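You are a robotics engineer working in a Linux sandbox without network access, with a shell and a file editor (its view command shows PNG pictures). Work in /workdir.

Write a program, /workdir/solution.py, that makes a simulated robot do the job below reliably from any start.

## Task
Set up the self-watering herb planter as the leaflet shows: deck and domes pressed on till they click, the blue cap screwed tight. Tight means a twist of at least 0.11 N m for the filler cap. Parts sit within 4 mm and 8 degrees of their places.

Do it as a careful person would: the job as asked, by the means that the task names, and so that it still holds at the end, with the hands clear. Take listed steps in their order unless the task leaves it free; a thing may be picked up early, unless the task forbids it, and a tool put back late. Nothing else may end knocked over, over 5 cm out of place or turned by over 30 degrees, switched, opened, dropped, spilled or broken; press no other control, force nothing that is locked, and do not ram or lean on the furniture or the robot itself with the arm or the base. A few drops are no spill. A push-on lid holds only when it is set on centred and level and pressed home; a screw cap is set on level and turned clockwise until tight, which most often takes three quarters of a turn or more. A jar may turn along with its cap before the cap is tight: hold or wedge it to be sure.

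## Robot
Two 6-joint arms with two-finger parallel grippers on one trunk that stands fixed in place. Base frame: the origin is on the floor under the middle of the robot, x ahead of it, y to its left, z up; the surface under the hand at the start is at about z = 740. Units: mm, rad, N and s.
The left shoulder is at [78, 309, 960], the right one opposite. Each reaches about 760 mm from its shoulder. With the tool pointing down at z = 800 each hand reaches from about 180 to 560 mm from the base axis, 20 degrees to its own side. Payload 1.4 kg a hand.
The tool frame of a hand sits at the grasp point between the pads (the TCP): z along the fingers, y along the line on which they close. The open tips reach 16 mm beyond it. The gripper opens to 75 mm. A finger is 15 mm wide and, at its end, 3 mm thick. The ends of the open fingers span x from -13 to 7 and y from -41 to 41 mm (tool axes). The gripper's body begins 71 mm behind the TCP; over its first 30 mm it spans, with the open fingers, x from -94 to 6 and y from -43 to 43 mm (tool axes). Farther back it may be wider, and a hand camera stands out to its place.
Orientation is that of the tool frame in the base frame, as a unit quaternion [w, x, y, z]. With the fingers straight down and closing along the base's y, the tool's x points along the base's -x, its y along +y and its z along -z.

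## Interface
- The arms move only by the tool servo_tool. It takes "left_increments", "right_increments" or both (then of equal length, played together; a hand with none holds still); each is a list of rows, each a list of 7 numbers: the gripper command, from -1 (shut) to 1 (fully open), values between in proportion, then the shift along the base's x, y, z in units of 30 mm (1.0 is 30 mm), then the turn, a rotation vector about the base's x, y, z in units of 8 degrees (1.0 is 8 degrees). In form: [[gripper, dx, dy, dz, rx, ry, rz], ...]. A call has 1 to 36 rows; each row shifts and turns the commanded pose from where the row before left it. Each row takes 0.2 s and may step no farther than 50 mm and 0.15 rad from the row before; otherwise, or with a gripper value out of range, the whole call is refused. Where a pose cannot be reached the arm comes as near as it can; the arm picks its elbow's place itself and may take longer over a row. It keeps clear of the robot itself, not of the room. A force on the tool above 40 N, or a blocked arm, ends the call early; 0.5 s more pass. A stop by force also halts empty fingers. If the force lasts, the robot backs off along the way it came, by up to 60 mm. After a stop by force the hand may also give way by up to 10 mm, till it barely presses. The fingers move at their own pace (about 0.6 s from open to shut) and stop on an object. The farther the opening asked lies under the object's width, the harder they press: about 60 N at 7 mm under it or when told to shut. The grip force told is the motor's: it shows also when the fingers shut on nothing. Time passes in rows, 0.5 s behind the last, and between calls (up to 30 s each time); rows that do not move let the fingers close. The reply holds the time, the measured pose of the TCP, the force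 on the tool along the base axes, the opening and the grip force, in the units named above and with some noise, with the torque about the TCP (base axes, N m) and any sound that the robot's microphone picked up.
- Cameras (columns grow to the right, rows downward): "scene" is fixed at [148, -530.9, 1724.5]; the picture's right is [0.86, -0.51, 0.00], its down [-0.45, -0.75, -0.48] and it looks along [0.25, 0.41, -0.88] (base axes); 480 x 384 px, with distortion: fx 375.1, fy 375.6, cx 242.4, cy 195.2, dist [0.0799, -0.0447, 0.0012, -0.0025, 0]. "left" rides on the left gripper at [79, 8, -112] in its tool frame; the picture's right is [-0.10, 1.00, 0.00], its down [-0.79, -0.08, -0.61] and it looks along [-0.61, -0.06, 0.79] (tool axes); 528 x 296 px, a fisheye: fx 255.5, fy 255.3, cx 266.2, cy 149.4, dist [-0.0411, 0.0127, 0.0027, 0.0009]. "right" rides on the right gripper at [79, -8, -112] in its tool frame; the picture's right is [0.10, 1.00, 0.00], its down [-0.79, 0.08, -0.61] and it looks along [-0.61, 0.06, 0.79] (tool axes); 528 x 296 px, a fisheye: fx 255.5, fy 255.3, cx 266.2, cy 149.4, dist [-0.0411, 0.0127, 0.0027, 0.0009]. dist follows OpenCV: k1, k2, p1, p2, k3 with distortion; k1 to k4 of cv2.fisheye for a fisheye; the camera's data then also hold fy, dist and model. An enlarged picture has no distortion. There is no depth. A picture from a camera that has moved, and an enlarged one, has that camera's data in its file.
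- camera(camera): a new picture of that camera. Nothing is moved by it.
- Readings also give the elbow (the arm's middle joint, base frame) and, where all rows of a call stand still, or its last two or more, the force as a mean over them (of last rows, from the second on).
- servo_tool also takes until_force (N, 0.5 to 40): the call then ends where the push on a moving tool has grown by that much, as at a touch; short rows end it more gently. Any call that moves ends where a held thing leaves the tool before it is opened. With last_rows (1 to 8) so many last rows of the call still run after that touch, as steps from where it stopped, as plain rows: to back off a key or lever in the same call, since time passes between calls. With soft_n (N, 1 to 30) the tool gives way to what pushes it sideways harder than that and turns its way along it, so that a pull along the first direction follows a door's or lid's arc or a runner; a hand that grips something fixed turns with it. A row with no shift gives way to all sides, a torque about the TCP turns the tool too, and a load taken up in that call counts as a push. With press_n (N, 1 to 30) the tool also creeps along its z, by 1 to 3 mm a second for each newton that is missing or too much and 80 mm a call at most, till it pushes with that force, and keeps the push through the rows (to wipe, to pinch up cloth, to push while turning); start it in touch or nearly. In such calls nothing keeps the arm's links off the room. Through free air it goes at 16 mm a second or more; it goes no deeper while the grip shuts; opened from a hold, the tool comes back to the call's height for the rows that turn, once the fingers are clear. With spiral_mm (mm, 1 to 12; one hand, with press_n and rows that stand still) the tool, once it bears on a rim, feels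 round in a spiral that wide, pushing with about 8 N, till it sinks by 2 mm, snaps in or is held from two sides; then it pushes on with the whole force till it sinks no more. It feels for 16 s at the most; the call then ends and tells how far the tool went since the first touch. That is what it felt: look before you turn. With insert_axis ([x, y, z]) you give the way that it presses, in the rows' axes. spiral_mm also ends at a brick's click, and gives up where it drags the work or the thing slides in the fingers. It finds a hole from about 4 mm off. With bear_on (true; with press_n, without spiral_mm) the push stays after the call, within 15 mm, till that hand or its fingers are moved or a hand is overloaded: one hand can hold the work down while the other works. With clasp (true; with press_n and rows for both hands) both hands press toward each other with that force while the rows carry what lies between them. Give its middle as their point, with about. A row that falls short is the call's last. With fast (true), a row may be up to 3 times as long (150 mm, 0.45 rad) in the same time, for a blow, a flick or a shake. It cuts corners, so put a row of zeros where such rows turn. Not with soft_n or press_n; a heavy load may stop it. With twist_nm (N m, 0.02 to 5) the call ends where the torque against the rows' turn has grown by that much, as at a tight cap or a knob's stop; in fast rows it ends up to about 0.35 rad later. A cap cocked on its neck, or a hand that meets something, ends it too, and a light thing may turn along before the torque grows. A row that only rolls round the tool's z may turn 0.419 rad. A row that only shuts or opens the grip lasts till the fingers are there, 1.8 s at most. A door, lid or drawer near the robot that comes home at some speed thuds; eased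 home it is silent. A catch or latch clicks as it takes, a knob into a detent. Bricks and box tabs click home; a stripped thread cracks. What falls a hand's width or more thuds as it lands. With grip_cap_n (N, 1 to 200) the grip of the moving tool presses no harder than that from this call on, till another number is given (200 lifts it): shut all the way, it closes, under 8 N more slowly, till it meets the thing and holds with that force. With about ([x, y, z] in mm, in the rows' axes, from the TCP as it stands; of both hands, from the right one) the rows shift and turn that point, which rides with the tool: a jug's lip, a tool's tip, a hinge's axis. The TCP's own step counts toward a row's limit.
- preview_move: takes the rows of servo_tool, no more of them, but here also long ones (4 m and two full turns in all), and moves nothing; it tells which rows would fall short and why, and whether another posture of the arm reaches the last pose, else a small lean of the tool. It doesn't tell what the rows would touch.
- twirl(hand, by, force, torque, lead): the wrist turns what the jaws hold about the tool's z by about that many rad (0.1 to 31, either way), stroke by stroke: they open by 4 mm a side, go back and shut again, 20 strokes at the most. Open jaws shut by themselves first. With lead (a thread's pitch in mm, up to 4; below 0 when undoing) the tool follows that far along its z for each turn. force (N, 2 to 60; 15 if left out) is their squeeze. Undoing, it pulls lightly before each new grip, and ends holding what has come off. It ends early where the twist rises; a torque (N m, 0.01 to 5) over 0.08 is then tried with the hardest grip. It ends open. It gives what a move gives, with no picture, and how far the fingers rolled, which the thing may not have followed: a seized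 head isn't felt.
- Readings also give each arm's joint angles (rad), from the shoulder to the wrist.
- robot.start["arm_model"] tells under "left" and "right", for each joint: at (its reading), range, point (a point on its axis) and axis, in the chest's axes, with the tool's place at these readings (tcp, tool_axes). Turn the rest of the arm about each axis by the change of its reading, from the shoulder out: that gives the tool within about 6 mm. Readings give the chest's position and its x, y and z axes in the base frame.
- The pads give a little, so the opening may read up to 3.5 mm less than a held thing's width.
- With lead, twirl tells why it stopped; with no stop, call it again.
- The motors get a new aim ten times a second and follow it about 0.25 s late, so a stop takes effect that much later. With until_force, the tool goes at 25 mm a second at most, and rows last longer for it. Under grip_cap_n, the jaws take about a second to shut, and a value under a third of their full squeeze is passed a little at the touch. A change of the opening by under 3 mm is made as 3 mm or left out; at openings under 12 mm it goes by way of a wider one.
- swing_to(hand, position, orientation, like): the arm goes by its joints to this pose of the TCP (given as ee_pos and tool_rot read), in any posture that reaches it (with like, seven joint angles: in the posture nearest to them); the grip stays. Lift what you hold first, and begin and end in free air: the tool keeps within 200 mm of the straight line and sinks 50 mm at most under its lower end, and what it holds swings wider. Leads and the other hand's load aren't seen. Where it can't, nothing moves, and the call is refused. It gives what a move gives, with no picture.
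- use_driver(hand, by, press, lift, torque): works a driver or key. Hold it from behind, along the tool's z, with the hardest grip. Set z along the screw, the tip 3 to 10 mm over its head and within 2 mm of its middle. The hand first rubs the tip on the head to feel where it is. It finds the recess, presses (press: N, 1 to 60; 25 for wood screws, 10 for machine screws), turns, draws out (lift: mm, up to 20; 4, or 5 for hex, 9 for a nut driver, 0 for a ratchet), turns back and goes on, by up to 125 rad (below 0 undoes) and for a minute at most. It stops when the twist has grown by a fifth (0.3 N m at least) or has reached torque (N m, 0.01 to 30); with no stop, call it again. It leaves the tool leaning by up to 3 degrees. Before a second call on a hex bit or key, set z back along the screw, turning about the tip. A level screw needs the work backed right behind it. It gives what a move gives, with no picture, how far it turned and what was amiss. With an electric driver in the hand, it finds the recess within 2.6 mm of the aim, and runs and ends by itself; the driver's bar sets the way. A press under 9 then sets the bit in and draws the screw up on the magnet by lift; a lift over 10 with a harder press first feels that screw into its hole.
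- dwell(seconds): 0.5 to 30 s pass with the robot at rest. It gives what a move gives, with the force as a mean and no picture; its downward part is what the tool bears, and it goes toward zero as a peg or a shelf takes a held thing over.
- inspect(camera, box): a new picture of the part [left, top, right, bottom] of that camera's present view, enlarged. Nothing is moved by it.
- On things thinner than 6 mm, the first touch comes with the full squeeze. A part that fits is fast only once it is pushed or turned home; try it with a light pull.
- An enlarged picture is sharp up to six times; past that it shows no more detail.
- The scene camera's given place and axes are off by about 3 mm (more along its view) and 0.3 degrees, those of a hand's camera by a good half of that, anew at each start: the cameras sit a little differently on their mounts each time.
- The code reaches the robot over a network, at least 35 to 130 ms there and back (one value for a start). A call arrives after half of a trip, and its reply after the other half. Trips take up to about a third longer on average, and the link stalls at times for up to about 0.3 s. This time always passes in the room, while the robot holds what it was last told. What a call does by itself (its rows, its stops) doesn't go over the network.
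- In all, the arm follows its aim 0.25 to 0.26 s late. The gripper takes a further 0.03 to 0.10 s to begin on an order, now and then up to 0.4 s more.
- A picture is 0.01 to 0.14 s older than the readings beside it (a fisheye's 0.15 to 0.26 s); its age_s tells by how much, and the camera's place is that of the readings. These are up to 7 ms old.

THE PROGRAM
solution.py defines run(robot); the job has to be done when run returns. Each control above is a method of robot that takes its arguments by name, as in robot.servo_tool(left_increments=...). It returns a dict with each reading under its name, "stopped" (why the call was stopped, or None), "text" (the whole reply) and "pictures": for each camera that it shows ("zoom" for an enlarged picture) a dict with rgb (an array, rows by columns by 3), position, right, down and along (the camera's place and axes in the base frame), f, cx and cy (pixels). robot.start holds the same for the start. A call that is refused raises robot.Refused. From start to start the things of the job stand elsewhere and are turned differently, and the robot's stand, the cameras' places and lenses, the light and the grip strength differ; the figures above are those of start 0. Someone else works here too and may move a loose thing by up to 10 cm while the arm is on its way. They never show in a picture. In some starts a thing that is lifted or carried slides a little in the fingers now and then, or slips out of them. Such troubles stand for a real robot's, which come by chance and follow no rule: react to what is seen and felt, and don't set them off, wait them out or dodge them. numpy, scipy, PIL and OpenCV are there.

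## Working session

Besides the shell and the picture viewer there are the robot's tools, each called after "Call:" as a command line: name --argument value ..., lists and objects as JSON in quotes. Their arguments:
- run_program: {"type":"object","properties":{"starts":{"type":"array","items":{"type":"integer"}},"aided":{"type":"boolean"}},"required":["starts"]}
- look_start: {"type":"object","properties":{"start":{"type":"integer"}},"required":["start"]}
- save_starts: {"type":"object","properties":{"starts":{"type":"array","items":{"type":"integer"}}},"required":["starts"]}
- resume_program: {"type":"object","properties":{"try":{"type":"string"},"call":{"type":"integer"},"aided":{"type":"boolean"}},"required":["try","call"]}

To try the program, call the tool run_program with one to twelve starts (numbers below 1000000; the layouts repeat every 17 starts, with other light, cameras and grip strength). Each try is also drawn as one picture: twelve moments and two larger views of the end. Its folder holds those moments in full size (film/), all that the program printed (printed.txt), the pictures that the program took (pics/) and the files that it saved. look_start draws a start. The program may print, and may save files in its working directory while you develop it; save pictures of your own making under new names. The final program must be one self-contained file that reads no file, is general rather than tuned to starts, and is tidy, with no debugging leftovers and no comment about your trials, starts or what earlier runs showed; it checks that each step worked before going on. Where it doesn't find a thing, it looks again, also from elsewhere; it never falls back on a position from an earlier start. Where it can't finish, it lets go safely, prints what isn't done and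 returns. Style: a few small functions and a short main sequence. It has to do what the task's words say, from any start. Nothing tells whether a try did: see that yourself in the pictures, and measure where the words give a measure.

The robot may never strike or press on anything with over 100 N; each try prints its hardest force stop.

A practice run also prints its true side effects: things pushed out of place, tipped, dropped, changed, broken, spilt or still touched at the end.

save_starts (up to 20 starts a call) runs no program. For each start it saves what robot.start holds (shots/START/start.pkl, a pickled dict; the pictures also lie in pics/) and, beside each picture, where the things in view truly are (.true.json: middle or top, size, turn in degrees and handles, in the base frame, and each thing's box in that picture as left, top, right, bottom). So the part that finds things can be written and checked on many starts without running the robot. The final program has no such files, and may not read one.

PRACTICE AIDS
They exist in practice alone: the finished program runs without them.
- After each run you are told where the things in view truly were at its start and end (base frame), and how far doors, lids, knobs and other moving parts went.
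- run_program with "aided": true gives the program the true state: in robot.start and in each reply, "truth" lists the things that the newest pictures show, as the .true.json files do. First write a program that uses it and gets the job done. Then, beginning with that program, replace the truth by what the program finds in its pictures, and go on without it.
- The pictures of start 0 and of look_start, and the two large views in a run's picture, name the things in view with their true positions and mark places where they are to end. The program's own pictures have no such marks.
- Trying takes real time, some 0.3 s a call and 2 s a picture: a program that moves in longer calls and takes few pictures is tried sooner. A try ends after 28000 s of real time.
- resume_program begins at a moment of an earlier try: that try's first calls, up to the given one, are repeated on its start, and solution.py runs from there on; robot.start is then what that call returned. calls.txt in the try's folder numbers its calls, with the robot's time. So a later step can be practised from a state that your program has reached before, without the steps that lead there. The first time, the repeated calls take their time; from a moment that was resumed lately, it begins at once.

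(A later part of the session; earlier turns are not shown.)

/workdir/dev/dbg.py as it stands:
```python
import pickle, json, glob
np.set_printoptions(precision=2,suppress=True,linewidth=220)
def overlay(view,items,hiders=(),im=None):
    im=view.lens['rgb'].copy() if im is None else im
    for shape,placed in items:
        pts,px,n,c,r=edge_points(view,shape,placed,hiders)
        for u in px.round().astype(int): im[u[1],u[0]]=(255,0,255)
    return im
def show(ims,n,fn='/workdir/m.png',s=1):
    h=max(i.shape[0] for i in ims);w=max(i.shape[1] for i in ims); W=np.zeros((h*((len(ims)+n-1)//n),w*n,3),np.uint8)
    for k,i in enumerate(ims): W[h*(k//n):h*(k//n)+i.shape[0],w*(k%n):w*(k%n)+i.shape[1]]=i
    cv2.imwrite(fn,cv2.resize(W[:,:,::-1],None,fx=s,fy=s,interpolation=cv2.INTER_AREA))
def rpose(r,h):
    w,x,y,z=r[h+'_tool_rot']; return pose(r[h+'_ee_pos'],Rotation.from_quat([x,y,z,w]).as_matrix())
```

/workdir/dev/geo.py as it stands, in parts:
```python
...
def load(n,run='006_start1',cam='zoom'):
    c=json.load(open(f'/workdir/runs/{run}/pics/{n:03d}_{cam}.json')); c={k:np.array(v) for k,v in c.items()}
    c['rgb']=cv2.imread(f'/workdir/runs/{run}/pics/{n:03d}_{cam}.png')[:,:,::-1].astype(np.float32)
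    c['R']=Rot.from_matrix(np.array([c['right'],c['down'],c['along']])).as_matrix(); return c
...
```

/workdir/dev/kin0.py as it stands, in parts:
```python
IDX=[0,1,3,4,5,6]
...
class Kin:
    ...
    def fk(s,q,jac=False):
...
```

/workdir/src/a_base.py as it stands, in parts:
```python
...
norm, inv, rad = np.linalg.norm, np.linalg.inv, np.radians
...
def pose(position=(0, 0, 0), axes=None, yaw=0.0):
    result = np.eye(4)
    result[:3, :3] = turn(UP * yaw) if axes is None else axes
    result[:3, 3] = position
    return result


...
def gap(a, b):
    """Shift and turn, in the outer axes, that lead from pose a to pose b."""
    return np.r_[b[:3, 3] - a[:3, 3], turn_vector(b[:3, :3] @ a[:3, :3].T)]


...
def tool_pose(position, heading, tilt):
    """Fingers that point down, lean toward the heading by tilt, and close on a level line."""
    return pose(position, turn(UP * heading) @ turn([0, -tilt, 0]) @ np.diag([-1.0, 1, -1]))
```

View /workdir/m.png

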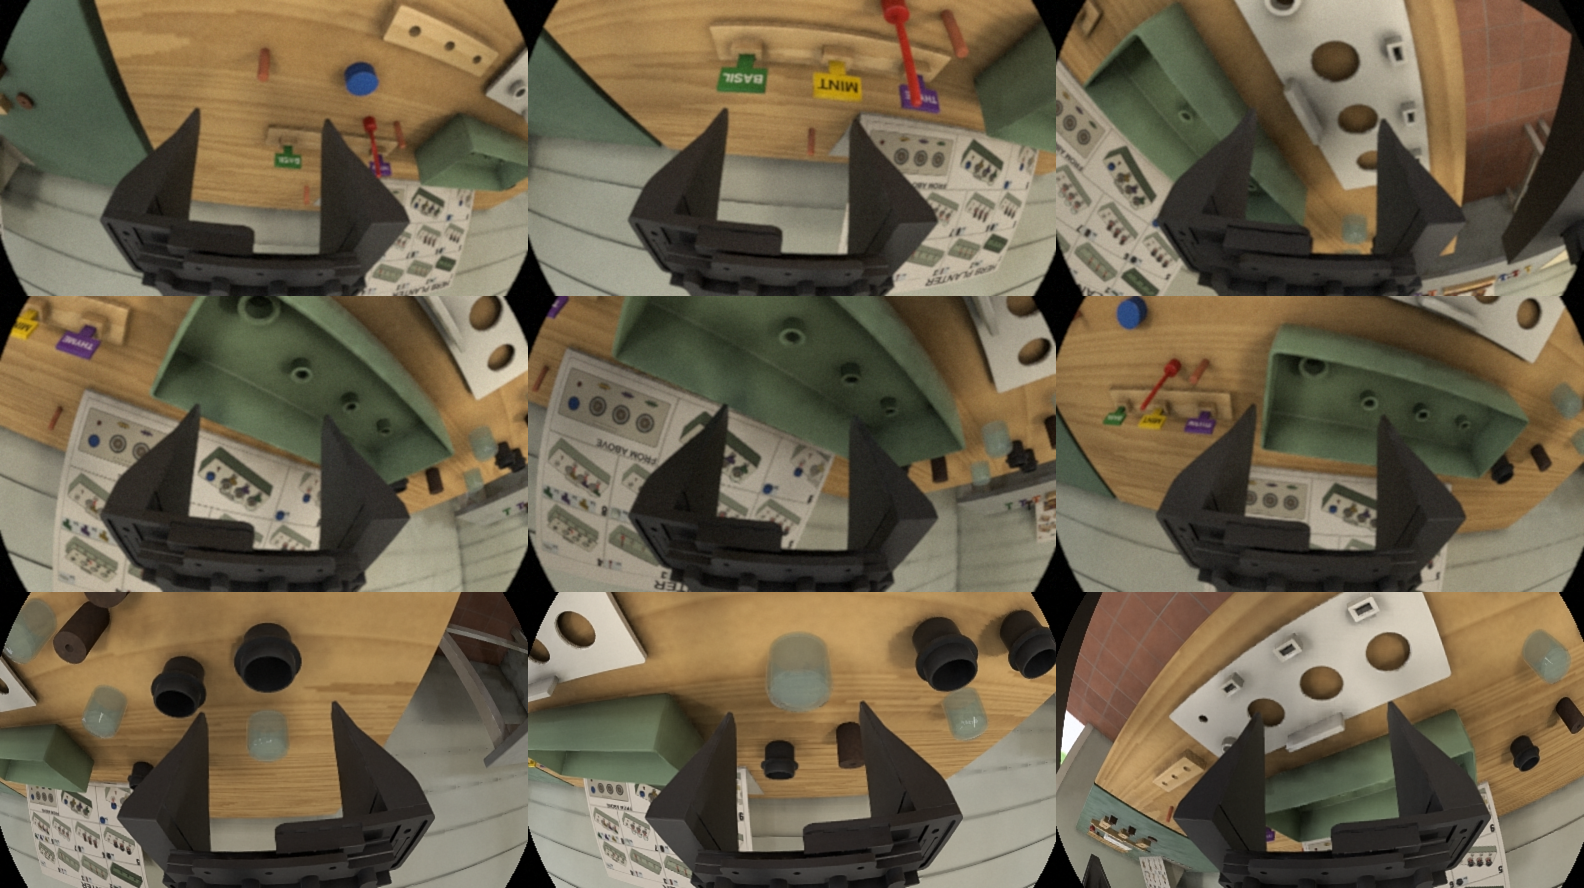

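```bash
cd /workdir; cat > /tmp/k.py <<'E'
import pickle,numpy as np
exec(open('dev/x0.py').read()); exec(open('dev/kin0.py').read())
st=pickle.load(open('shots/1/start.pkl','rb'))
for h in('right','left'):
    K=Kin(st,h); p,R,J,P=K.fk(np.zeros(6),True)
    print(h,'range',K.rng.ravel());print(np.c_[P,J[3:].T].round(3)); print(p,R.round(3).ravel())
for run in('1','2','22'):
    L=pickle.load(open(f'runs/007_start{run}/log.pkl','rb'))
    st=pickle.load(open('shots/1/start.pkl','rb'))
    for h in('right','left'):
        K=Kin(st,h); X=[];Y=[];Q=[]
        for n,k,r in L:
            if r.get('h')==h:
                q=np.array(r[h+'_joint angles'])[IDX]; J=K.fk(q,True)[2]
                F=np.array(r.get(h+'_mean force',r[h+'_ft_force'])); M=np.array(r[h+'_moment'])
                X.append(r['qc']-q); Y.append(J.T@np.r_[F/1000,M]); Q.append(q)
        X=np.array(X);Y=np.array(Y)
        if len(X)<5: continue
        out=[]
        for j in range(6):
            a=np.polyfit(X[:,j],Y[:,j],1); out.append('%6.1f %5.2f (%.2f)'%(a[0],a[1],np.std(Y[:,j]-np.polyval(a,X[:,j]))))
        print(run,h,len(X),' | '.join(out))
print(L[5][2]['text'])
E
python /tmp/k.py
```

```text
right range [-2.58  3.02 -1.54  2.06  0.03  3.05 -1.54  1.54  0.03  3.11 -2.06  2.06]
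[[  60.   -300.    919.1     0.      0.      1.  ]
 [  79.99 -300.02  960.     -0.      1.      0.  ]
 [  79.98 -300.02 1224.05   -0.      1.     -0.  ]
 [  20.07 -299.98 1469.05   -0.      1.      0.  ]
 [ -19.46 -299.98 1542.97    1.      0.     -0.  ]
 [  20.06 -264.59 1543.02   -0.      1.      0.  ]]
[  63.97 -133.66 1542.98] [ 1. -0. -0.  0.  0.  1. -0. -1.  0.]
left range [-2.58  3.02 -1.54  2.06  0.03  3.05 -1.54  1.54  0.03  3.11 -2.06  2.06]
[[  60.    300.    919.1     0.      0.     -1.  ]
 [  79.99  299.94  960.     -0.      1.      0.  ]
 [  79.99  299.96 1224.05   -0.      1.      0.  ]
 [  20.02  299.98 1469.08   -0.      1.     -0.  ]
 [ -19.48  299.97 1543.09   -1.     -0.      0.  ]
 [  20.02  264.67 1543.08   -0.      1.      0.  ]]
[  64.07  133.68 1543.11] [ 1.  0.  0.  0. -0. -1. -0.  1. -0.]
1 right 30  -36.0  0.00 (0.25) |   22.2  0.41 (0.92) |  -96.0 -0.23 (1.23) |   45.6  0.30 (1.73) |   -4.1  0.02 (0.12) |   -5.0 -0.02 (0.13)
1 left 28  -36.6  0.03 (0.16) |   13.0  0.46 (0.86) |  -97.2 -0.34 (0.71) |   34.2 -0.02 (1.39) |   -1.7 -0.04 (0.10) |   -5.5  0.03 (0.09)
2 right 27  -39.5 -0.01 (0.26) |   17.5  0.02 (1.17) |  -76.5 -0.60 (1.35) |   30.2  0.05 (1.69) |   -1.7  0.01 (0.10) |   -9.7 -0.05 (0.13)
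2 left 27  -23.2  0.02 (0.20) |    9.8  0.30 (1.00) |  -95.3 -0.30 (1.04) |   30.3  0.16 (1.44) |   -4.2 -0.00 (0.10) |   -6.6  0.01 (0.10)
22 right 27  -33.0 -0.04 (0.23) |   26.5  0.32 (0.71) | -105.2  0.20 (1.11) |   51.0  0.33 (1.49) |   -2.5  0.00 (0.11) |   -5.3  0.02 (0.12)
22 left 27  -38.3 -0.09 (0.22) |   20.8  0.26 (0.94) | -108.4  0.12 (0.92) |   39.1  0.50 (1.59) |   -2.5  0.03 (0.12) |   -4.6 -0.05 (0.12)
taken
```

```bash
cd /workdir; cat > /tmp/k.py <<'E'
import pickle,numpy as np
exec(open('dev/x0.py').read()); exec(open('dev/kin0.py').read())
from scipy.optimize import least_squares
st=pickle.load(open('shots/1/start.pkl','rb'))
for run in('1','2','22'):
    L=pickle.load(open(f'runs/007_start{run}/log.pkl','rb'))
    for h in('right','left'):
        K=Kin(st,h); D=[]
        for n,k,r in L:
            if r.get('h')==h:
                q=np.array(r[h+'_joint angles'])[IDX]; J=K.fk(q,True)[2]; J[:3]/=1000
                F=np.array(r.get(h+'_mean force',r[h+'_ft_force'])); M=np.array(r[h+'_moment'])
                D.append((r['qc']-q,J,F,M))
        if run=='1' and h=='right':
            for e,J,F,M in D[:14]: print((e*1000).round(),F,M,'JtF',J[:3].T@F,'JtW',J.T@np.r_[F,M])
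        for name,f in (('full',lambda J,t,l:np.linalg.solve(J@J.T+np.eye(6)*l**2,J@t)),('pos',lambda J,t,l:np.linalg.solve(J[:3]@J[:3].T+np.eye(3)*l**2,J[:3]@t))):
            def res(x): return np.concatenate([f(J,-x[:6]*e,x[6])[:3]-F for e,J,F,M in D])
            s=least_squares(res,[80,80,80,10,10,10,.01]); print(run,h,name,s.x,np.std(s.fun).round(2),np.std([d[2] for d in D]).round(2))
print([r for n,k,r in L if n=='servo_tool'][3]['text'])
E
python /tmp/k.py
```

```text
[ -0.  24. -26. -10. -11. -17.] [-8.16 -3.88 -1.48] [-0.08  0.05 -0.1 ] JtF [ 0.1   1.33  2.77  2.21 -0.06  0.22] JtW [ 0.    1.42  2.86  2.29 -0.    0.32]
[  9.  35. -40.  24.  12.  15.] [-9.89 -6.41 -1.94] [ 0.08 -0.07  0.05] JtF [-0.37  1.57  2.71  2.77  0.14 -0.03] JtW [-0.32  1.47  2.61  2.67  0.11 -0.08]
[  5. -39.  25. -25. -19. -15.] [8.87 4.51 0.71] [-0.09  0.06 -0.11] JtF [-0.59 -1.14 -2.88 -2.35  0.21 -0.25] JtW [-0.7  -1.04 -2.79 -2.25  0.3  -0.15]
[  6. -38.  16. -15.  14.  12.] [ 6.76  4.05 -0.12] [0.01 0.08 0.12] JtF [ 0.   -0.64 -2.25 -1.81 -0.03  0.19] JtW [ 0.12 -0.58 -2.19 -1.75 -0.13  0.09]
[  7.  27. -21.  11. -12. -19.] [-8.73 -6.71 -2.5 ] [ 0.01 -0.07 -0.07] JtF [-0.04  1.79  3.23  2.76  0.02  0.07] JtW [-0.11  1.73  3.16  2.7   0.07  0.12]
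[ 10.  21.  -7. -25.  13.  19.] [-6.8 -7.3 -2.1] [-0.05  0.1   0.11] JtF [-0.85  1.59  2.82  2.46  0.27 -0.01] JtW [-0.74  1.7   2.93  2.57  0.2  -0.1 ]
[  8. -27.  -7. -16. -13.  16.] [-1.1 -1.9 -1.7] [-0.08 -0.04  0.02] JtF [-0.41  0.97  0.97  0.58  0.14 -0.02] JtW [-0.39  0.99  0.99  0.6   0.22 -0.08]
[  8.  21.  -2.   7.  15. -13.] [-6.9 -5.9 -2.2] [ 0.12  0.   -0.08] JtF [-0.24  1.58  2.67  2.27  0.07  0.06] JtW [-0.32  1.5   2.59  2.2   0.01  0.17]
[-6. 21. 24.  4.  8. 21.] [ 1.1 -0.4  2.2] [0.05 0.01 0.1 ] JtF [-0.49 -1.11 -0.78 -0.23  0.17 -0.05] JtW [-0.39 -1.14 -0.8  -0.25  0.09 -0.13]
[  4.  19. -11. -21.   8.  12.] [-8.5 -7.3 -0.8] [-0.02  0.1   0.06] JtF [-0.27  1.02  2.74  2.71  0.09  0.04] JtW [-0.21  1.11  2.83  2.8   0.02  0.  ]
[ -4.  19.  25.   9.   6. -18.] [0.6 0.8 2.2] [ 0.09 -0.02 -0.07] JtF [ 0.15 -1.14 -0.85 -0.31 -0.04  0.  ] JtW [ 0.08 -1.21 -0.92 -0.38 -0.07  0.08]
[ -4. -27.   2. -12. -14. -15.] [ 8.8   6.07 -0.18] [-0.04 -0.02 -0.08] JtF [-0.01 -0.96 -2.85 -2.49  0.03 -0.14] JtW [-0.09 -0.95 -2.85 -2.48  0.1  -0.09]
[ -8.  32. -26.  16.  11.  19.] [-10.66  -6.75  -2.65] [0.05 0.   0.12] JtF [-0.11  2.17  3.47  3.15 -0.01 -0.39] JtW [ 0.01  2.14  3.44  3.12 -0.09 -0.49]
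[ -8. -25.  13. -15. -13. -21.] [6.92 4.81 0.39] [-0.07  0.01 -0.06] JtF [ 0.52 -0.87 -2.43 -2.03 -0.17  0.2 ] JtW [ 0.46 -0.83 -2.39 -1.99 -0.1   0.23]
1 right full [37.2  46.26 27.59 -7.95  0.46  5.76  0.05] 1.61 4.65
1 right pos [79.61 66.54 88.52  8.46  9.9   9.98 -0.  ] 3.3 4.65
1 left full [43.66 42.32 38.9   6.74  5.72  1.21  0.06] 0.9 3.8
1 left pos [ 77.93  36.52 108.63   3.96   9.2    9.63   0.  ] 2.05 3.8
2 right full [28.66 40.59 29.54  1.54  5.35  1.27  0.07] 2.72 4.3
2 right pos [ 33.48  40.2  171.05   5.17   9.52 172.17  -0.18] 2.88 4.3
2 left full [25.99 42.47 35.75 -2.73 -4.2   5.05  0.06] 1.55 3.84
2 left pos [ 66.3   27.99 119.95  13.83  10.37  12.41   0.  ] 2.35 3.84
22 right full [28.97 36.12 12.25  0.83 12.37  3.14  0.  ] 1.62 4.29
22 right pos [ 78.16  42.29 100.26  -1.83  10.98  10.58  -0.  ] 2.72 4.29
22 left full [35.52 41.58 44.92  0.37 12.71 -2.72  0.06] 1.36 4.38
22 left pos [78.56 58.41 95.95  4.39 10.14  9.91 -0.  ] 2.8 4.38
time: 13.8
left_ee_pos: [300.5, 381.9, 978.9]
left_tool_rot: [-0.01, 0.004, 1.0, 0.0]
left_ft_force: [3.3, 1.8, 1.2]
left_mean force: [3.8, 1.67, 1.41]
left_moment: [0.01, 0.06, -0.06]
left_opening: 75.0
left_gripper_force: 0.0
left_joint angles: [-0.276, 0.106, 0.0, 1.721, 1.333, 1.576, -0.284]
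left_elbow: [105.9, 312.8, 1222.0]
right_ee_pos: [519.4, -22.5, 913.0]
right_tool_rot: [0.186, -0.381, 0.903, 0.07]
right_ft_force: [-1.1, -0.4, -0.7]
right_mean force: [-7.19, -4.52, -1.86]
right_moment: [-0.02, -0.07, -0.1]
right_opening: 75.0
right_gripper_force: 0.2
right_joint angles: [0.536, 0.951, 0.0, 0.705, 1.093, 1.484, -0.246]
right_elbow: [262.1, -180.1, 1113.2]
right joints allow a turn about the tool's z of: [2.269, -1.745]
chest position: [0.0, -0.1, 959.9]
chest axes: [[1.0, 0.0, 0.0], [0.0, 1.0, 0.0], [0.0, 0.0, 1.0]]
```

```bash
cd /workdir; cat > src/d_arm.py <<'E'


# ---------------------------------------------------------------- arms

UPPER_ARM, FOREARM, WRIST_LINK = 264.05, np.array([-59.9, 245.0]), 74.0
WRIST_TO_TCP = np.array([43.9, 0.0, 166.3])
LOW = np.array([-2.5, -1.45, 0.12, -1.47, -1.45, -1.98])
HIGH = np.array([2.5, 1.98, 2.95, 1.47, 1.45, 1.98])
STIFFNESS = np.array([80.0, 80, 80, 10, 10, 10])
FRICTION = np.array([5, 28, 17, 15, 15, 16]) / 1000
SAG = np.array([0, -1, -4, 0, 0, 0]) / 1000


def spin(axis, angles):
    """Poses that are turned about the x, y or z axis by each of the angles."""
    frames = np.tile(np.eye(4), np.shape(angles) + (1, 1))
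    i, j = (axis + 1) % 3, (axis + 2) % 3
    frames[..., i, i] = frames[..., j, j] = np.cos(angles)
    frames[..., j, i] = np.sin(angles)
    frames[..., i, j] = -frames[..., j, i]
    return frames


LINKS = ((2, (0, 0, 0)), (1, (20, 0, 0)), (1, (0, 0, UPPER_ARM)), (1, (FOREARM[0], 0, FOREARM[1])),
         (0, (0, 0, WRIST_LINK)), (2, (0, 0, 0)))


def chain(base, joints):
    """The poses of the six joints and of the tool."""
    frames = [pose(base)]
    for k, (axis, shift) in enumerate(LINKS):
        frames.append(frames[-1] @ pose(shift) @ spin(axis, joints[..., k]))
    return frames[1:] + [frames[-1] @ pose(WRIST_TO_TCP)]


def jacobian(base, joints):
    *frames, tool = chain(base, joints)
    axes = np.array([frame[:3, axis] for frame, (axis, _) in zip(frames, LINKS)])
    return np.vstack([np.cross(axes, tool[:3, 3] - np.array(frames)[:, :3, 3]).T, axes.T])


def solve_joints(base, tools):
    """Joint angles for tool poses, elbow up; not a number where the arm is too short."""
    wrist = tools[..., :3, 3] - tools[..., :3, :3] @ WRIST_TO_TCP - base
    first = np.arctan2(wrist[..., 1], wrist[..., 0])
    local = spin(2, -first) @ tools
    pitch = np.arctan2(local[..., 0, 2], local[..., 2, 2]) % (2 * np.pi)
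    out = np.hypot(wrist[..., 0], wrist[..., 1]) - 20 - WRIST_LINK * np.sin(pitch)
    up = wrist[..., 2] - WRIST_LINK * np.cos(pitch)
    length = norm(FOREARM)
    cosine = (out ** 2 + up ** 2 - UPPER_ARM ** 2 - length ** 2) / (2 * UPPER_ARM * length)
    bend = np.arccos(np.where(np.abs(cosine) <= 1, cosine, np.nan))
    second = np.arctan2(out, up) - np.arctan2(length * np.sin(bend), UPPER_ARM + length * np.cos(bend))
    third = bend - np.arctan2(*FOREARM)
    return np.stack([first, second, third, pitch - second - third, -np.arcsin(np.clip(local[..., 1, 2], -1, 1)),
                     np.arctan2(local[..., 1, 0], local[..., 1, 1])], -1)
E
cat > /tmp/t.py <<'E'
for f in 'a_base b_shapes c_vision d_arm'.split(): exec(open(f'src/{f}.py').read())
exec(open('dev/dbg.py').read())
for run in('1','2','22'):
  L=pickle.load(open(f'runs/007_start{run}/log.pkl','rb'))
  for h,s in(('right',1),('left',-1)):
    E=[];Q=[]
    for n,k,r in L:
        if h+'_ee_pos' not in r: continue
        q=np.array(r[h+'_joint angles'])[[0,1,3,4,5,6]]; a=(q-[0,0,0,0,np.pi/2,0])*[s,1,1,1,s,s]
        base=np.array([60,-300*s,960.]); T=chain(base,a)[-1]; E.append(gap(T,rpose(r,h))*[1,1,1,1e3,1e3,1e3]); Q.append((solve_joints(base,rpose(r,h))-a)*1e3)
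    print(run,h,np.mean(E,0),np.std(E,0),np.mean(Q,0),np.std(Q,0))
print({k:v for k,v in [r for n,k,r in L if n=='camera'][0]['pictures']['right'].items() if k!='rgb'})
print([r for n,k,r in L if n=='camera'][0].keys())
E
python /tmp/t.py
```

```text
1 right [-0.01 -0.02  0.04  0.33 -0.28  0.18] [0.24 0.26 0.27 0.96 1.26 1.25] [-0.16 -0.5   0.6  -0.4  -0.41 -0.33] [0.73 1.27 1.88 1.39 1.03 1.24]
1 left [-0.04  0.02  0.09 -0.26 -0.17  0.33] [0.23 0.25 0.23 0.98 1.16 0.94] [ 0.17 -0.43  0.27  0.05  0.22 -0.17] [0.73 1.04 1.52 1.28 1.01 1.04]
2 right [-0.03  0.02  0.07  0.17 -0.49  0.35] [0.22 0.26 0.25 1.06 1.01 1.18] [ 0.14 -0.88  1.06 -0.66 -0.14 -0.23] [0.72 1.22 2.35 1.7  1.02 0.94]
2 left [-0.08  0.01  0.16  0.36 -0.38 -0.24] [0.19 0.2  0.25 0.96 1.18 0.83] [-0.11 -0.75  0.29 -0.03 -0.28  0.11] [0.62 0.97 1.21 1.14 1.02 0.81]
22 right [ 0.   -0.06  0.11 -0.21 -0.6   0.29] [0.22 0.23 0.24 0.96 1.32 1.05] [-0.04 -0.63  0.33 -0.25  0.17 -0.4 ] [0.72 1.16 1.49 1.18 1.   0.99]
22 left [-0.08 -0.03 -0.02 -0.2   0.18  0.33] [0.21 0.21 0.28 1.11 1.14 1.05] [-0.03 -0.24  0.53 -0.13  0.2  -0.42] [0.54 1.11 1.52 1.29 1.1  1.03]
{'position': array([ 465.1, -220.6,  981.5]), 'right': array([-0.91,  0.41, -0.02]), 'down': array([0.26, 0.62, 0.74]), 'along': array([ 0.32,  0.67, -0.67]), 'f': 255.5, 'cx': 266.2, 'cy': 149.4, 'fy': 255.3, 'dist': array([-0.04,  0.01,  0.  ,  0.  ]), 'model': 'fisheye', 'age_s': 0.177}
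dict_keys(['stopped', 'text', 'taken', 'truth', 'pictures'])
```

```bash
cd /workdir; cat > dev/p8.py <<'E'

import pickle, time
np.set_printoptions(precision=1,suppress=True,linewidth=200)
class P:
    def __init__(s,robot,h):
        s.robot,s.h=robot,h; s.s=1 if h=='right' else -1; s.base=np.array([60,-300*s.s,960.]); s.take(robot.start); s.c=s.q.copy(); s.g=1; s.log=[]
    def take(s,r):
        s.r=r; s.q=(np.array(r[s.h+'_joint angles'])[[0,1,3,4,5,6]]-[0,0,0,0,np.pi/2,0])*[s.s,1,1,1,s.s,s.s]
    def fk(s,q): return chain(s.base,q)[-1]
    def play(s,cs,tag=None,**k):
        T=[s.fk(c) for c in [s.c,*cs]]
        rows=[[s.g,*map(float,gap(a,b)/([30]*3+[rad(8)]*3))] for a,b in zip(T,T[1:])]
        q0=s.q; t=time.time(); r=s.robot.servo_tool(**{s.h+'_increments':rows},**k); s.c=np.array(cs[-1]); s.take(r)
        s.log.append(dict(tag=tag,q0=q0,cs=np.array(cs),q=s.q,r={a:b for a,b in r.items() if a.startswith(s.h) or a in('stopped','text','time')},dt=time.time()-t)); return r
    def go(s,q,rest=2,step=30,n=1,tag=None,relax=1,**k):
        d=q-s.q; g=gap(s.fk(s.q),s.fk(q)); n=int(max(n,np.ceil(norm(g[:3])/step),np.ceil(norm(g[3:])/.08)))
        f=FRICTION*np.sign(d)*(np.abs(d)>.0015)+SAG
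        cs=[s.q+f*.5,s.q+f*.8]+[s.q+d*i/n+f for i in range(1,n+1)]+[q+f]*rest+[q+SAG]*relax
        return s.play(cs,(tag,q),**k)
    def dither(s,q,amps,tag):
        cs=[q+SAG+(-1)**i*(FRICTION+a/1000)*np.array([1,1,-1,1,1,1]) for i,a in enumerate(amps)]+[q+SAG]
        return s.play(cs,(tag,q))
def run(robot):
    rng=np.random.default_rng(int(robot.start['left_ee_pos'][1]*10))
    p=P(robot,'right')
    try:
        q0=solve_joints(p.base,tool_pose((520,0,900),rad(33),rad(25)))
        p.go(q0,tag='far')
        for size in (3,6,12,40):
            E=[]
            for i in range(8):
                q=p.q+np.where(rng.random(6)<.5+np.clip((q0-p.q)*10,-.4,.4),1,-1)*size/1000; p.go(q,n=2,tag=size); E.append(gap(p.fk(q),p.fk(p.q))[:3])
            print(size,np.sqrt(np.mean(np.square(E),0)))
        for name,amps in(('d8',np.linspace(12,-6,8)),('d8x2',np.linspace(10,-6,6)),('d14',np.linspace(20,-6,14))):
            E=[]
            for i in range(5):
                q=q0+rng.normal(0,.01,6); p.go(q+rng.normal(0,.005,6),rest=0,relax=0,tag='pre')
                if name=='d8x2':
                    cs=[q+SAG+(-1)**i*(FRICTION+a/1000)*np.array([1,1,-1,1,1,1]) for i,a in enumerate(amps) for _ in(0,1)]+[q+SAG]; p.play(cs,(name,q))
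                else: p.dither(q,amps,name)
                E.append(gap(p.fk(q),p.fk(p.q))[:3])
            print(name,np.mean(E,0),np.std(E,0))
        T=tool_pose((400,-520,900),rad(-30),rad(30)); 
        p.go(solve_joints(p.base,tool_pose((480,-250,930),0,rad(25))),tag='far')
        q1=solve_joints(p.base,tool_pose((380,-400,930),0,rad(25)));p.go(q1,tag='far')
        # command after a stop
        r=p.play([p.c]*3,'still'); print(p.q*1000-q1*1000)
    finally:
        pickle.dump(p.log,open('log.pkl','wb'))
E
cat src/a_base.py src/d_arm.py dev/p8.py > solution.py; python -c "import solution"
```

```text
(no output)
```

Call:
run_program --starts '[1,20,39]'

```text
start 1: the program ran to its end; ended at 142 s after 66 calls; force stops 0; side effects: none; picture: runs/008_start1/film.png
truly, at the start (base frame, mm): planter trough middle [530.0, 33.0, 772.0], turned -93.0 degrees; clay wick middle [516.0, -196.0, 760.0], turned -121.0 degrees; plant cup middle [619.0, 278.0, 761.0], turned 77.0 degrees; peat pellet middle [341.0, 355.0, 763.0], turned -180.0 degrees; basil marker middle [580.0, -336.0, 770.0], turned -89.0 degrees; clay wick middle [439.0, -386.0, 760.0], turned 3.0 degrees; plant cup middle [421.0, 418.0, 761.0], turned 26.0 degrees; peat pellet middle [573.0, 365.0, 763.0], turned -106.0 degrees; thyme marker middle [577.0, -196.0, 770.0], turned -89.0 degrees; clay wick middle [766.0, -260.0, 760.0], turned 152.0 degrees; plant cup middle [395.0, 496.0, 761.0], turned -178.0 degrees; peat pellet middle [305.0, 407.0, 763.0], turned 85.0 degrees; mint marker middle [579.0, -266.0, 770.0], turned -89.0 degrees; level float middle [521.0, -238.0, 781.0], turned -77.0 degrees; planter deck middle [358.0, 45.0, 757.0], turned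 -93.0 degrees; seed dome middle [448.0, 312.0, 762.0], turned 58.0 degrees
truly, at the end (base frame, mm): planter trough middle [530.0, 33.0, 772.0], turned -93.0 degrees; clay wick middle [516.0, -196.0, 760.0], turned -121.0 degrees; plant cup middle [619.0, 278.0, 761.0], turned 77.0 degrees; peat pellet middle [341.0, 355.0, 763.0], turned -180.0 degrees; basil marker middle [580.0, -336.0, 770.0], turned -89.0 degrees; clay wick middle [439.0, -386.0, 760.0], turned 3.0 degrees; plant cup middle [421.0, 418.0, 761.0], turned 26.0 degrees; peat pellet middle [573.0, 365.0, 763.0], turned -106.0 degrees; thyme marker middle [577.0, -196.0, 770.0], turned -89.0 degrees; clay wick middle [766.0, -260.0, 760.0], turned 152.0 degrees; plant cup middle [395.0, 496.0, 761.0], turned -178.0 degrees; peat pellet middle [305.0, 407.0, 763.0], turned 85.0 degrees; mint marker middle [579.0, -266.0, 770.0], turned -89.0 degrees; level float middle [521.0, -238.0, 781.0], turned -77.0 degrees; planter deck middle [358.0, 45.0, 757.0], turned -93.0 degrees; seed dome middle [448.0, 312.0, 762.0], turned 58.0 degrees
3 [1.7 1.  2.7]
6 [1.1 1.5 1.7]
12 [0.8 1.6 3.6]
40 [0.9 0.8 3.3]
d8 [ 0.7 -0.3 -1.6] [1.2 0.7 3.5]
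d8x2 [-0.7  0.5 -3.4] [0.4 0.7 2.2]
d14 [-0.7 -0.4 -4.5] [0.2 0.8 1.4]
[-2.4 -3.6 -7.3 -0.5 -3.4  3.4]

start 20: the program ran to its end; ended at 139 s after 66 calls; force stops 0; side effects: none; picture: runs/008_start20/film.png
truly, at the start (base frame, mm): planter trough middle [521.0, 26.0, 772.0], turned 86.0 degrees; clay wick middle [422.0, -161.0, 760.0], turned -103.0 degrees; plant cup middle [657.0, 268.0, 761.0], turned -19.0 degrees; peat pellet middle [348.0, 468.0, 763.0], turned -45.0 degrees; basil marker middle [574.0, -352.0, 770.0], turned -82.0 degrees; clay wick middle [511.0, -152.0, 760.0], turned -88.0 degrees; plant cup middle [417.0, 258.0, 761.0], turned -152.0 degrees; peat pellet middle [732.0, 499.0, 763.0], turned -38.0 degrees; thyme marker middle [555.0, -213.0, 770.0], turned -82.0 degrees; clay wick middle [269.0, -199.0, 760.0], turned 131.0 degrees; plant cup middle [626.0, 385.0, 761.0], turned 91.0 degrees; peat pellet middle [281.0, 333.0, 763.0], turned 122.0 degrees; mint marker middle [564.0, -282.0, 770.0], turned -82.0 degrees; level float middle [431.0, -234.0, 781.0], turned -100.0 degrees; planter deck middle [362.0, 52.0, 757.0], turned -89.0 degrees; seed dome middle [528.0, 291.0, 762.0], turned -165.0 degrees
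truly, at the end (base frame, mm): planter trough middle [521.0, 26.0, 772.0], turned 86.0 degrees; clay wick middle [422.0, -161.0, 760.0], turned -103.0 degrees; plant cup middle [657.0, 268.0, 761.0], turned -19.0 degrees; peat pellet middle [348.0, 468.0, 763.0], turned -45.0 degrees; basil marker middle [574.0, -352.0, 770.0], turned -82.0 degrees; clay wick middle [511.0, -152.0, 760.0], turned -88.0 degrees; plant cup middle [417.0, 258.0, 761.0], turned -152.0 degrees; peat pellet middle [732.0, 499.0, 763.0], turned -38.0 degrees; thyme marker middle [555.0, -213.0, 770.0], turned -82.0 degrees; clay wick middle [269.0, -199.0, 760.0], turned 131.0 degrees; plant cup middle [626.0, 385.0, 761.0], turned 91.0 degrees; peat pellet middle [281.0, 333.0, 763.0], turned 122.0 degrees; mint marker middle [564.0, -282.0, 770.0], turned -82.0 degrees; level float middle [431.0, -234.0, 781.0], turned -100.0 degrees; planter deck middle [362.0, 52.0, 757.0], turned -89.0 degrees; seed dome middle [528.0, 291.0, 762.0], turned -165.0 degrees
3 [2.1 1.8 3.3]
6 [1.7 1.6 4.6]
12 [1.7 1.7 5.1]
40 [1.3 1.  5.5]
d8 [0.3 0.5 0.3] [1.2 1.2 1.6]
d8x2 [-0.7 -0.3 -3.4] [1.2 0.8 2. ]
d14 [-2.5 -0.5 -9.1] [1.4 1.1 2.5]
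[ 2.6 -7.6  6.7 -0.5  5.6  3.4]

start 39: the program ran to its end; ended at 140 s after 66 calls; force stops 0; side effects: none; picture: runs/008_start39/film.png
truly, at the start (base frame, mm): planter trough middle [572.0, -6.0, 772.0], turned -98.0 degrees; clay wick middle [689.0, -443.0, 760.0], turned 131.0 degrees; plant cup middle [308.0, 403.0, 761.0], turned -70.0 degrees; peat pellet middle [617.0, 429.0, 763.0], turned 0.0 degrees; basil marker middle [575.0, -353.0, 770.0], turned -94.0 degrees; clay wick middle [417.0, -219.0, 760.0], turned -70.0 degrees; plant cup middle [534.0, 469.0, 761.0], turned -40.0 degrees; peat pellet middle [352.0, 245.0, 763.0], turned 31.0 degrees; thyme marker middle [585.0, -214.0, 770.0], turned -94.0 degrees; clay wick middle [452.0, -3.0, 760.0], turned 157.0 degrees; plant cup middle [458.0, 198.0, 761.0], turned 162.0 degrees; peat pellet middle [468.0, 293.0, 763.0], turned 133.0 degrees; mint marker middle [580.0, -284.0, 770.0], turned -94.0 degrees; level float middle [454.0, -145.0, 781.0], turned -70.0 degrees; planter deck middle [347.0, -21.0, 757.0], turned -96.0 degrees; seed dome middle [549.0, 223.0, 762.0], turned -2.0 degrees
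truly, at the end (base frame, mm): planter trough middle [572.0, -6.0, 772.0], turned -98.0 degrees; clay wick middle [689.0, -443.0, 760.0], turned 131.0 degrees; plant cup middle [308.0, 403.0, 761.0], turned -70.0 degrees; peat pellet middle [617.0, 429.0, 763.0], turned 0.0 degrees; basil marker middle [575.0, -353.0, 770.0], turned -94.0 degrees; clay wick middle [417.0, -219.0, 760.0], turned -70.0 degrees; plant cup middle [534.0, 469.0, 761.0], turned -40.0 degrees; peat pellet middle [352.0, 245.0, 763.0], turned 31.0 degrees; thyme marker middle [585.0, -214.0, 770.0], turned -94.0 degrees; clay wick middle [452.0, -3.0, 760.0], turned 157.0 degrees; plant cup middle [458.0, 198.0, 761.0], turned 162.0 degrees; peat pellet middle [468.0, 293.0, 763.0], turned 133.0 degrees; mint marker middle [580.0, -284.0, 770.0], turned -94.0 degrees; level float middle [454.0, -145.0, 781.0], turned -70.0 degrees; planter deck middle [347.0, -21.0, 757.0], turned -96.0 degrees; seed dome middle [549.0, 223.0, 762.0], turned -2.0 degrees
3 [1.3 1.1 2.4]
6 [1.7 1.4 3.1]
12 [1.8 0.6 5.4]
40 [1.6 1.2 3.5]
d8 [-0.6  0.1 -3.1] [1.8 1.8 7.3]
d8x2 [ 0.1  0.6 -1.2] [2.2 1.4 4.7]
d14 [-0.4  0.  -4.2] [0.9 0.9 2.6]
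[ 4.6 -9.6  0.7  2.5  5.6  8.4]
```

```bash
cd /workdir; cat > /tmp/t.py <<'E'
import pickle,numpy as np
np.set_printoptions(precision=0,suppress=True,linewidth=200)
for run in('20','39'):
    L=pickle.load(open(f'runs/008_start{run}/log.pkl','rb'))
    print(run)
    for size in(3,6,12,40):
        S=[l for l in L if l['tag'][0]==size]
        D=np.array([np.sign(l['tag'][1]-l['q0']) for l in S]); M=np.array([l['q']-l['q0'] for l in S])*1000
        print(size,' | '.join(' '.join('%d'%round(m) for m in sorted(M[D[:,j]>0,j]))+' / '+' '.join('%d'%round(m) for m in sorted(-M[D[:,j]<0,j])) for j in range(6)))
    for name in('d8','d8x2','d14'):
        print(name,*[(l['q']-l['tag'][1])*1000 for l in L if l['tag'][0]==name])
    print([round(l['dt'],1) for l in L[:10]])
E
python /tmp/t.py; head -12 runs/008_start20/calls.txt | cut -c1-150
```

```text
20
3 0 2 4 4 / 2 2 2 4 | 14 / 0 0 0 0 1 2 2 | -9 -4 -2 5 6 11 / 28 28 | 7 11 12 14 / 0 1 4 6 | 4 6 7 8 / 0 4 5 5 | 3 5 6 8 9 / 0 5 5
6 2 4 4 5 / 2 3 4 6 | 5 12 14 / -2 -2 0 2 2 | -18 -7 -3 7 14 15 23 / 2 | 11 / -5 0 2 3 5 7 11 | 3 5 5 10 / 7 7 10 12 | 4 5 / 3 3 5 6 6 7
12 7 7 7 9 10 / 9 9 10 |  / -2 1 2 2 2 2 4 5 | 3 13 14 15 27 / 28 29 36 | 15 21 23 28 / 5 11 12 19 | 10 11 12 14 16 / 14 16 17 | 12 14 16 16 / 11 11 12 12
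40 40 41 41 42 / 35 39 40 40 | 43 54 60 / 18 24 26 28 38 | 23 28 36 38 51 / 52 52 68 | 35 44 / 21 30 30 34 38 42 | 40 40 42 47 / 38 39 42 43 | 40 42 42 45 / 33 34 38 41
d8 [ 1.  3. -2. -2. -1. -3.] [  2.   5. -11.   2.   2.   8.] [ 3. -8.  3.  4. -2. -2.] [ -2.   8. -12.   1.   4.   5.] [-1.  5. -6.  6.  4. -1.]
d8x2 [ 0. -1. 20. -3. -1. -2.] [ 1. 15. -8.  5.  1.  2.] [-0.  6.  3. -5.  1.  2.] [ 1.  3. -3.  2.  0.  2.] [-0. -1.  9. -8.  0.  1.]
d14 [ 2.  8. 26. -9.  0.  0.] [  3.  10.  18. -11.   4.   7.] [ 3.  6.  7. -7.  2. -0.] [ 3.  4. 20. -5.  1.  4.] [ -1.  12.  19. -13.   4.   2.]
[3.5, 2.3, 3.4, 2.3, 2.3, 2.8, 2.2, 2.4, 2.8, 2.8]
39
3 2 2 3 4 / 0 2 2 3 | 0 0 5 7 14 / -2 -1 3 | 5 6 7 9 10 11 / 11 32 | -2 1 4 5 18 / 1 2 3 | 1 2 3 3 4 4 / 1 4 |  / 0 0 0 0 0 4 5 5
6 2 3 4 5 / 2 3 4 7 | 0 13 14 / 0 2 2 4 5 | -7 5 9 10 14 25 / 12 17 | 0 7 8 / 4 5 7 10 14 | 2 3 5 7 / 3 5 7 7 | 7 7 7 / 2 3 4 5 5
12 9 11 12 / 8 9 9 9 9 | 20 / 0 2 2 2 4 5 7 | 14 17 21 / -4 12 16 16 21 | 3 8 9 9 9 11 / 9 10 | 7 9 12 14 15 / 9 10 12 | 11 12 12 12 / 8 11 11 12
40 40 40 41 42 / 37 38 40 41 | 29 35 37 37 / 31 35 39 49 | 42 54 54 / 31 35 36 39 56 | 35 35 35 40 / 38 42 44 54 | 36 36 37 38 / 35 36 38 38 | 36 39 42 42 / 35 36 39 39
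d8 [ -1. -13.   1.  -2.   5.   4.] [ 0. 20.  1.  4.  7.  5.] [ 4.  7. 11. -3. -3.  4.] [-1. 18. -3.  4.  0.  3.] [  5.  -1. -13.   0.   5.   1.]
d8x2 [ -0.   2. -26.   4.   3.   3.] [-1.  8. -0.  1. -0. -2.] [  1.  -3.  29. -14.  -1.  -1.] [ 0.  7. -3.  4. -4. -1.] [ 3.  3. -9.  1.  0.  5.]
d14 [-0. 14. -1. -0. -2.  0.] [-2.  3. -5.  3. -1.  1.] [ 2.  3.  4. -9.  2.  5.] [1. 8. 6. 2. 5. 7.] [ 2. 11. -0. -3.  1.  4.]
[5.9, 3.0, 1.9, 2.2, 3.6, 2.2, 2.5, 3.2, 2.5, 2.8]
1 3.6 s servo_tool
2 5.5 s servo_tool
3 7.5 s servo_tool
4 9.5 s servo_tool
5 11.6 s servo_tool
6 13.5 s servo_tool
7 15.7 s servo_tool
8 17.6 s servo_tool
9 19.6 s servo_tool
10 21.8 s servo_tool
11 24.0 s servo_tool
12 25.9 s servo_tool
```

```bash
cd /workdir; cat > /tmp/t.py <<'E'
import pickle,numpy as np
np.set_printoptions(precision=0,suppress=True,linewidth=200)
for run in('20',):
    L=pickle.load(open(f'runs/008_start{run}/log.pkl','rb'))
    print(L[0]['r']['text'])
    for l in L[:33]:
        t=l['tag'][1]
        print(l['tag'][0],'q0',l['q0'][1:4]*1000,'want',(t-l['q0'])[1:4]*1000,'moved',(l['q']-l['q0'])[1:4]*1000,'cmd',l['cs'][-2][1:4]*1000,'lag',(l['cs'][-2]-l['q'])[1:4]*1000,'F',l['r']['right_ft_force'], [x for x in l['r']['text'].split('\n') if ':' not in x or not x.startswith(('left','right','chest','time'))])
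E
python /tmp/t.py
```

```text
time: 3.6
left_ee_pos: [282.4, 437.6, 967.9]
left_tool_rot: [-0.01, -0.007, 1.0, 0.003]
left_ft_force: [1.0, 0.1, -0.1]
left_moment: [0.02, -0.04, -0.01]
left_opening: 75.0
left_gripper_force: 0.0
left_joint angles: [-0.471, 0.12, 0.0, 1.749, 1.286, 1.587, -0.457]
left_elbow: [106.2, 322.9, 1221.9]
right_ee_pos: [517.9, -0.6, 894.5]
right_tool_rot: [0.2, -0.277, 0.938, 0.061]
right_ft_force: [7.4, 4.2, 1.4]
right_moment: [0.04, 0.07, 0.0]
right_opening: 75.0
right_gripper_force: 0.1
right_joint angles: [0.578, 0.974, 0.0, 0.744, 1.004, 1.569, 0.005]
right_elbow: [260.1, -170.1, 1108.1]
right joints allow a turn about the tool's z of: [2.094, -2.094]
chest position: [0.1, 0.1, 960.0]
chest axes: [[1.0, 0.0, 0.0], [0.0, 1.0, 0.0], [0.0, 0.0, 1.0]]
far q0 [ 272. 1548. 1316.] want [ 689. -798. -322.] moved [ 702. -804. -312.] cmd [988. 729. 979.] lag [ 14. -15. -25.] F [7.4, 4.2, 1.4] []
3 q0 [ 974.  744. 1004.] want [ 3. -3. -3.] moved [ 14. -28.  -4.] cmd [1004.  720.  986.] lag [ 16.   4. -14.] F [1.5, 1.2, 0.5] []
3 q0 [ 988.  716. 1000.] want [-3.  3.  3.] moved [-2. -2. 14.] cmd [ 956.  732. 1018.] lag [-30.  18.   4.] F [-4.0, -2.8, -1.7] []
3 q0 [ 986.  714. 1014.] want [-3. -3. -3.] moved [ -2. -28.   0.] cmd [954. 690. 996.] lag [-30.   4. -18.] F [-4.6, -3.5, -1.1] []
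3 q0 [ 984.  686. 1014.] want [-3.  3.  3.] moved [-1. -4. 11.] cmd [ 952.  702. 1032.] lag [-31.  20.   7.] F [-7.3, -5.3, -2.3] []
3 q0 [ 983.  682. 1025.] want [-3.  3. -3.] moved [ 0.  6. -6.] cmd [ 951.  698. 1007.] lag [-32.  10. -12.] F [-5.5, -3.5, -2.2] []
3 q0 [ 983.  688. 1019.] want [-3.  3. -3.] moved [ 0.  5. -1.] cmd [ 951.  704. 1001.] lag [-32.  11. -17.] F [-1.1, -1.9, -0.4] []
3 q0 [ 983.  693. 1018.] want [-3.  3.  3.] moved [ 0. -9. 12.] cmd [ 951.  709. 1036.] lag [-32.  25.   6.] F [-5.3, -4.0, -2.1] []
3 q0 [ 983.  684. 1030.] want [-3.  3.  3.] moved [ 0. 11.  7.] cmd [ 951.  700. 1048.] lag [-32.   5.  11.] F [-1.7, -1.9, -1.4] []
6 q0 [ 983.  695. 1037.] want [ 6.  6. -6.] moved [ 14. -18.   5.] cmd [1016.  714. 1016.] lag [ 19.  37. -26.] F [5.6, 3.8, 1.3] []
6 q0 [ 997.  677. 1042.] want [ 6.  6. -6.] moved [12. -7.  0.] cmd [1030.  696. 1021.] lag [ 21.  26. -21.] F [-0.8, 0.0, 0.0] []
6 q0 [1009.  670. 1042.] want [-6.  6. -6.] moved [-2. -3. -2.] cmd [ 974.  689. 1021.] lag [-33.  22. -19.] F [-1.8, -0.5, -1.9] []
6 q0 [1007.  667. 1040.] want [-6. -6. -6.] moved [ 2. -2. -3.] cmd [ 972.  640. 1019.] lag [-37. -25. -18.] F [6.7, 4.0, 1.6] []
6 q0 [1009.  665. 1037.] want [-6.  6. -6.] moved [ -2.  23. -11.] cmd [ 974.  684. 1016.] lag [-33.  -4. -10.] F [5.8, 5.4, 0.4] []
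6 q0 [1007.  688. 1026.] want [-6.  6. -6.] moved [ 0. 14. -5.] cmd [ 972.  707. 1005.] lag [-35.   5. -16.] F [-0.8, 0.2, -1.7] []
6 q0 [1007.  702. 1021.] want [-6.  6. -6.] moved [ 2. 15. -7.] cmd [ 972.  721. 1000.] lag [-37.   4. -14.] F [-1.7, -2.0, -1.0] []
6 q0 [1009.  717. 1014.] want [6. 6. 6.] moved [ 5.  7. 11.] cmd [1042.  736. 1035.] lag [28. 12. 10.] F [5.8, 2.3, 2.8] []
12 q0 [1014.  724. 1025.] want [-12.  12.  12.] moved [-5. 13. 15.] cmd [ 973.  749. 1052.] lag [-36.  12.  12.] F [-5.4, -4.0, -2.1] []
12 q0 [1009.  737. 1040.] want [-12.  12. -12.] moved [ -2.  15. -12.] cmd [ 968.  762. 1013.] lag [-39.  10. -15.] F [-4.3, -1.7, -3.2] []
12 q0 [1007.  752. 1028.] want [-12. -12.  12.] moved [ -2. -36.  21.] cmd [ 966.  719. 1055.] lag [-39.   3.   6.] F [2.8, 1.7, 0.3] []
12 q0 [1005.  716. 1049.] want [-12.  12. -12.] moved [ -1.  14. -11.] cmd [ 964.  741. 1022.] lag [-40.  11. -16.] F [-1.3, -0.8, -0.8] []
12 q0 [1004.  730. 1038.] want [-12.  12. -12.] moved [ -2.  27. -19.] cmd [ 963.  755. 1011.] lag [-39.  -2.  -8.] F [4.5, 2.4, -0.9] []
12 q0 [1002.  757. 1019.] want [-12. -12.  12.] moved [ -4. -29.  23.] cmd [ 961.  724. 1046.] lag [-37.  -4.   4.] F [-2.7, -1.6, -1.3] []
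12 q0 [ 998.  728. 1042.] want [-12.  12. -12.] moved [ 2.  3. -5.] cmd [ 957.  753. 1015.] lag [-43.  22. -22.] F [0.7, -1.2, -0.7] []
12 q0 [1000.  731. 1037.] want [-12. -12.  12.] moved [ -2. -28.  28.] cmd [ 959.  698. 1064.] lag [-39.  -5.  -1.] F [5.6, 2.9, 2.7] []
40 q0 [ 998.  703. 1065.] want [ 40.  40. -40.] moved [ 60.  23. -30.] cmd [1065.  756. 1010.] lag [  7.  30. -25.] F [-5.9, -3.2, -1.6] []
40 q0 [1058.  726. 1035.] want [ 40. -40. -40.] moved [ 54. -68. -21.] cmd [1125.  665.  980.] lag [ 13.   7. -34.] F [5.8, 3.6, 2.3] []
40 q0 [1112.  658. 1014.] want [-40. -40. -40.] moved [-18. -52. -30.] cmd [1043.  597.  959.] lag [-51.  -9. -25.] F [8.2, 5.3, 1.4] []
40 q0 [1094.  606.  984.] want [-40.  40.  40.] moved [-28.  36.  44.] cmd [1025.  659. 1039.] lag [-41.  17.  11.] F [2.9, 2.7, -0.6] []
40 q0 [1066.  642. 1028.] want [-40.  40.  40.] moved [-38.  51.  35.] cmd [ 997.  695. 1083.] lag [-31.   2.  20.] F [0.1, -0.3, -0.6] []
40 q0 [1028.  693. 1063.] want [-40.  40. -40.] moved [-24.  38. -38.] cmd [ 959.  746. 1008.] lag [-45.  15. -17.] F [8.4, 5.3, 0.8] []
40 q0 [1004.  731. 1025.] want [ 40.  40. -40.] moved [ 43.  28. -34.] cmd [1071.  784.  970.] lag [ 24.  25. -21.] F [1.2, 0.7, 1.0] []
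40 q0 [1047.  759.  991.] want [-40. -40. -40.] moved [-26. -52. -42.] cmd [978. 698. 936.] lag [-43.  -9. -13.] F [-0.3, -0.2, -1.3] []
```

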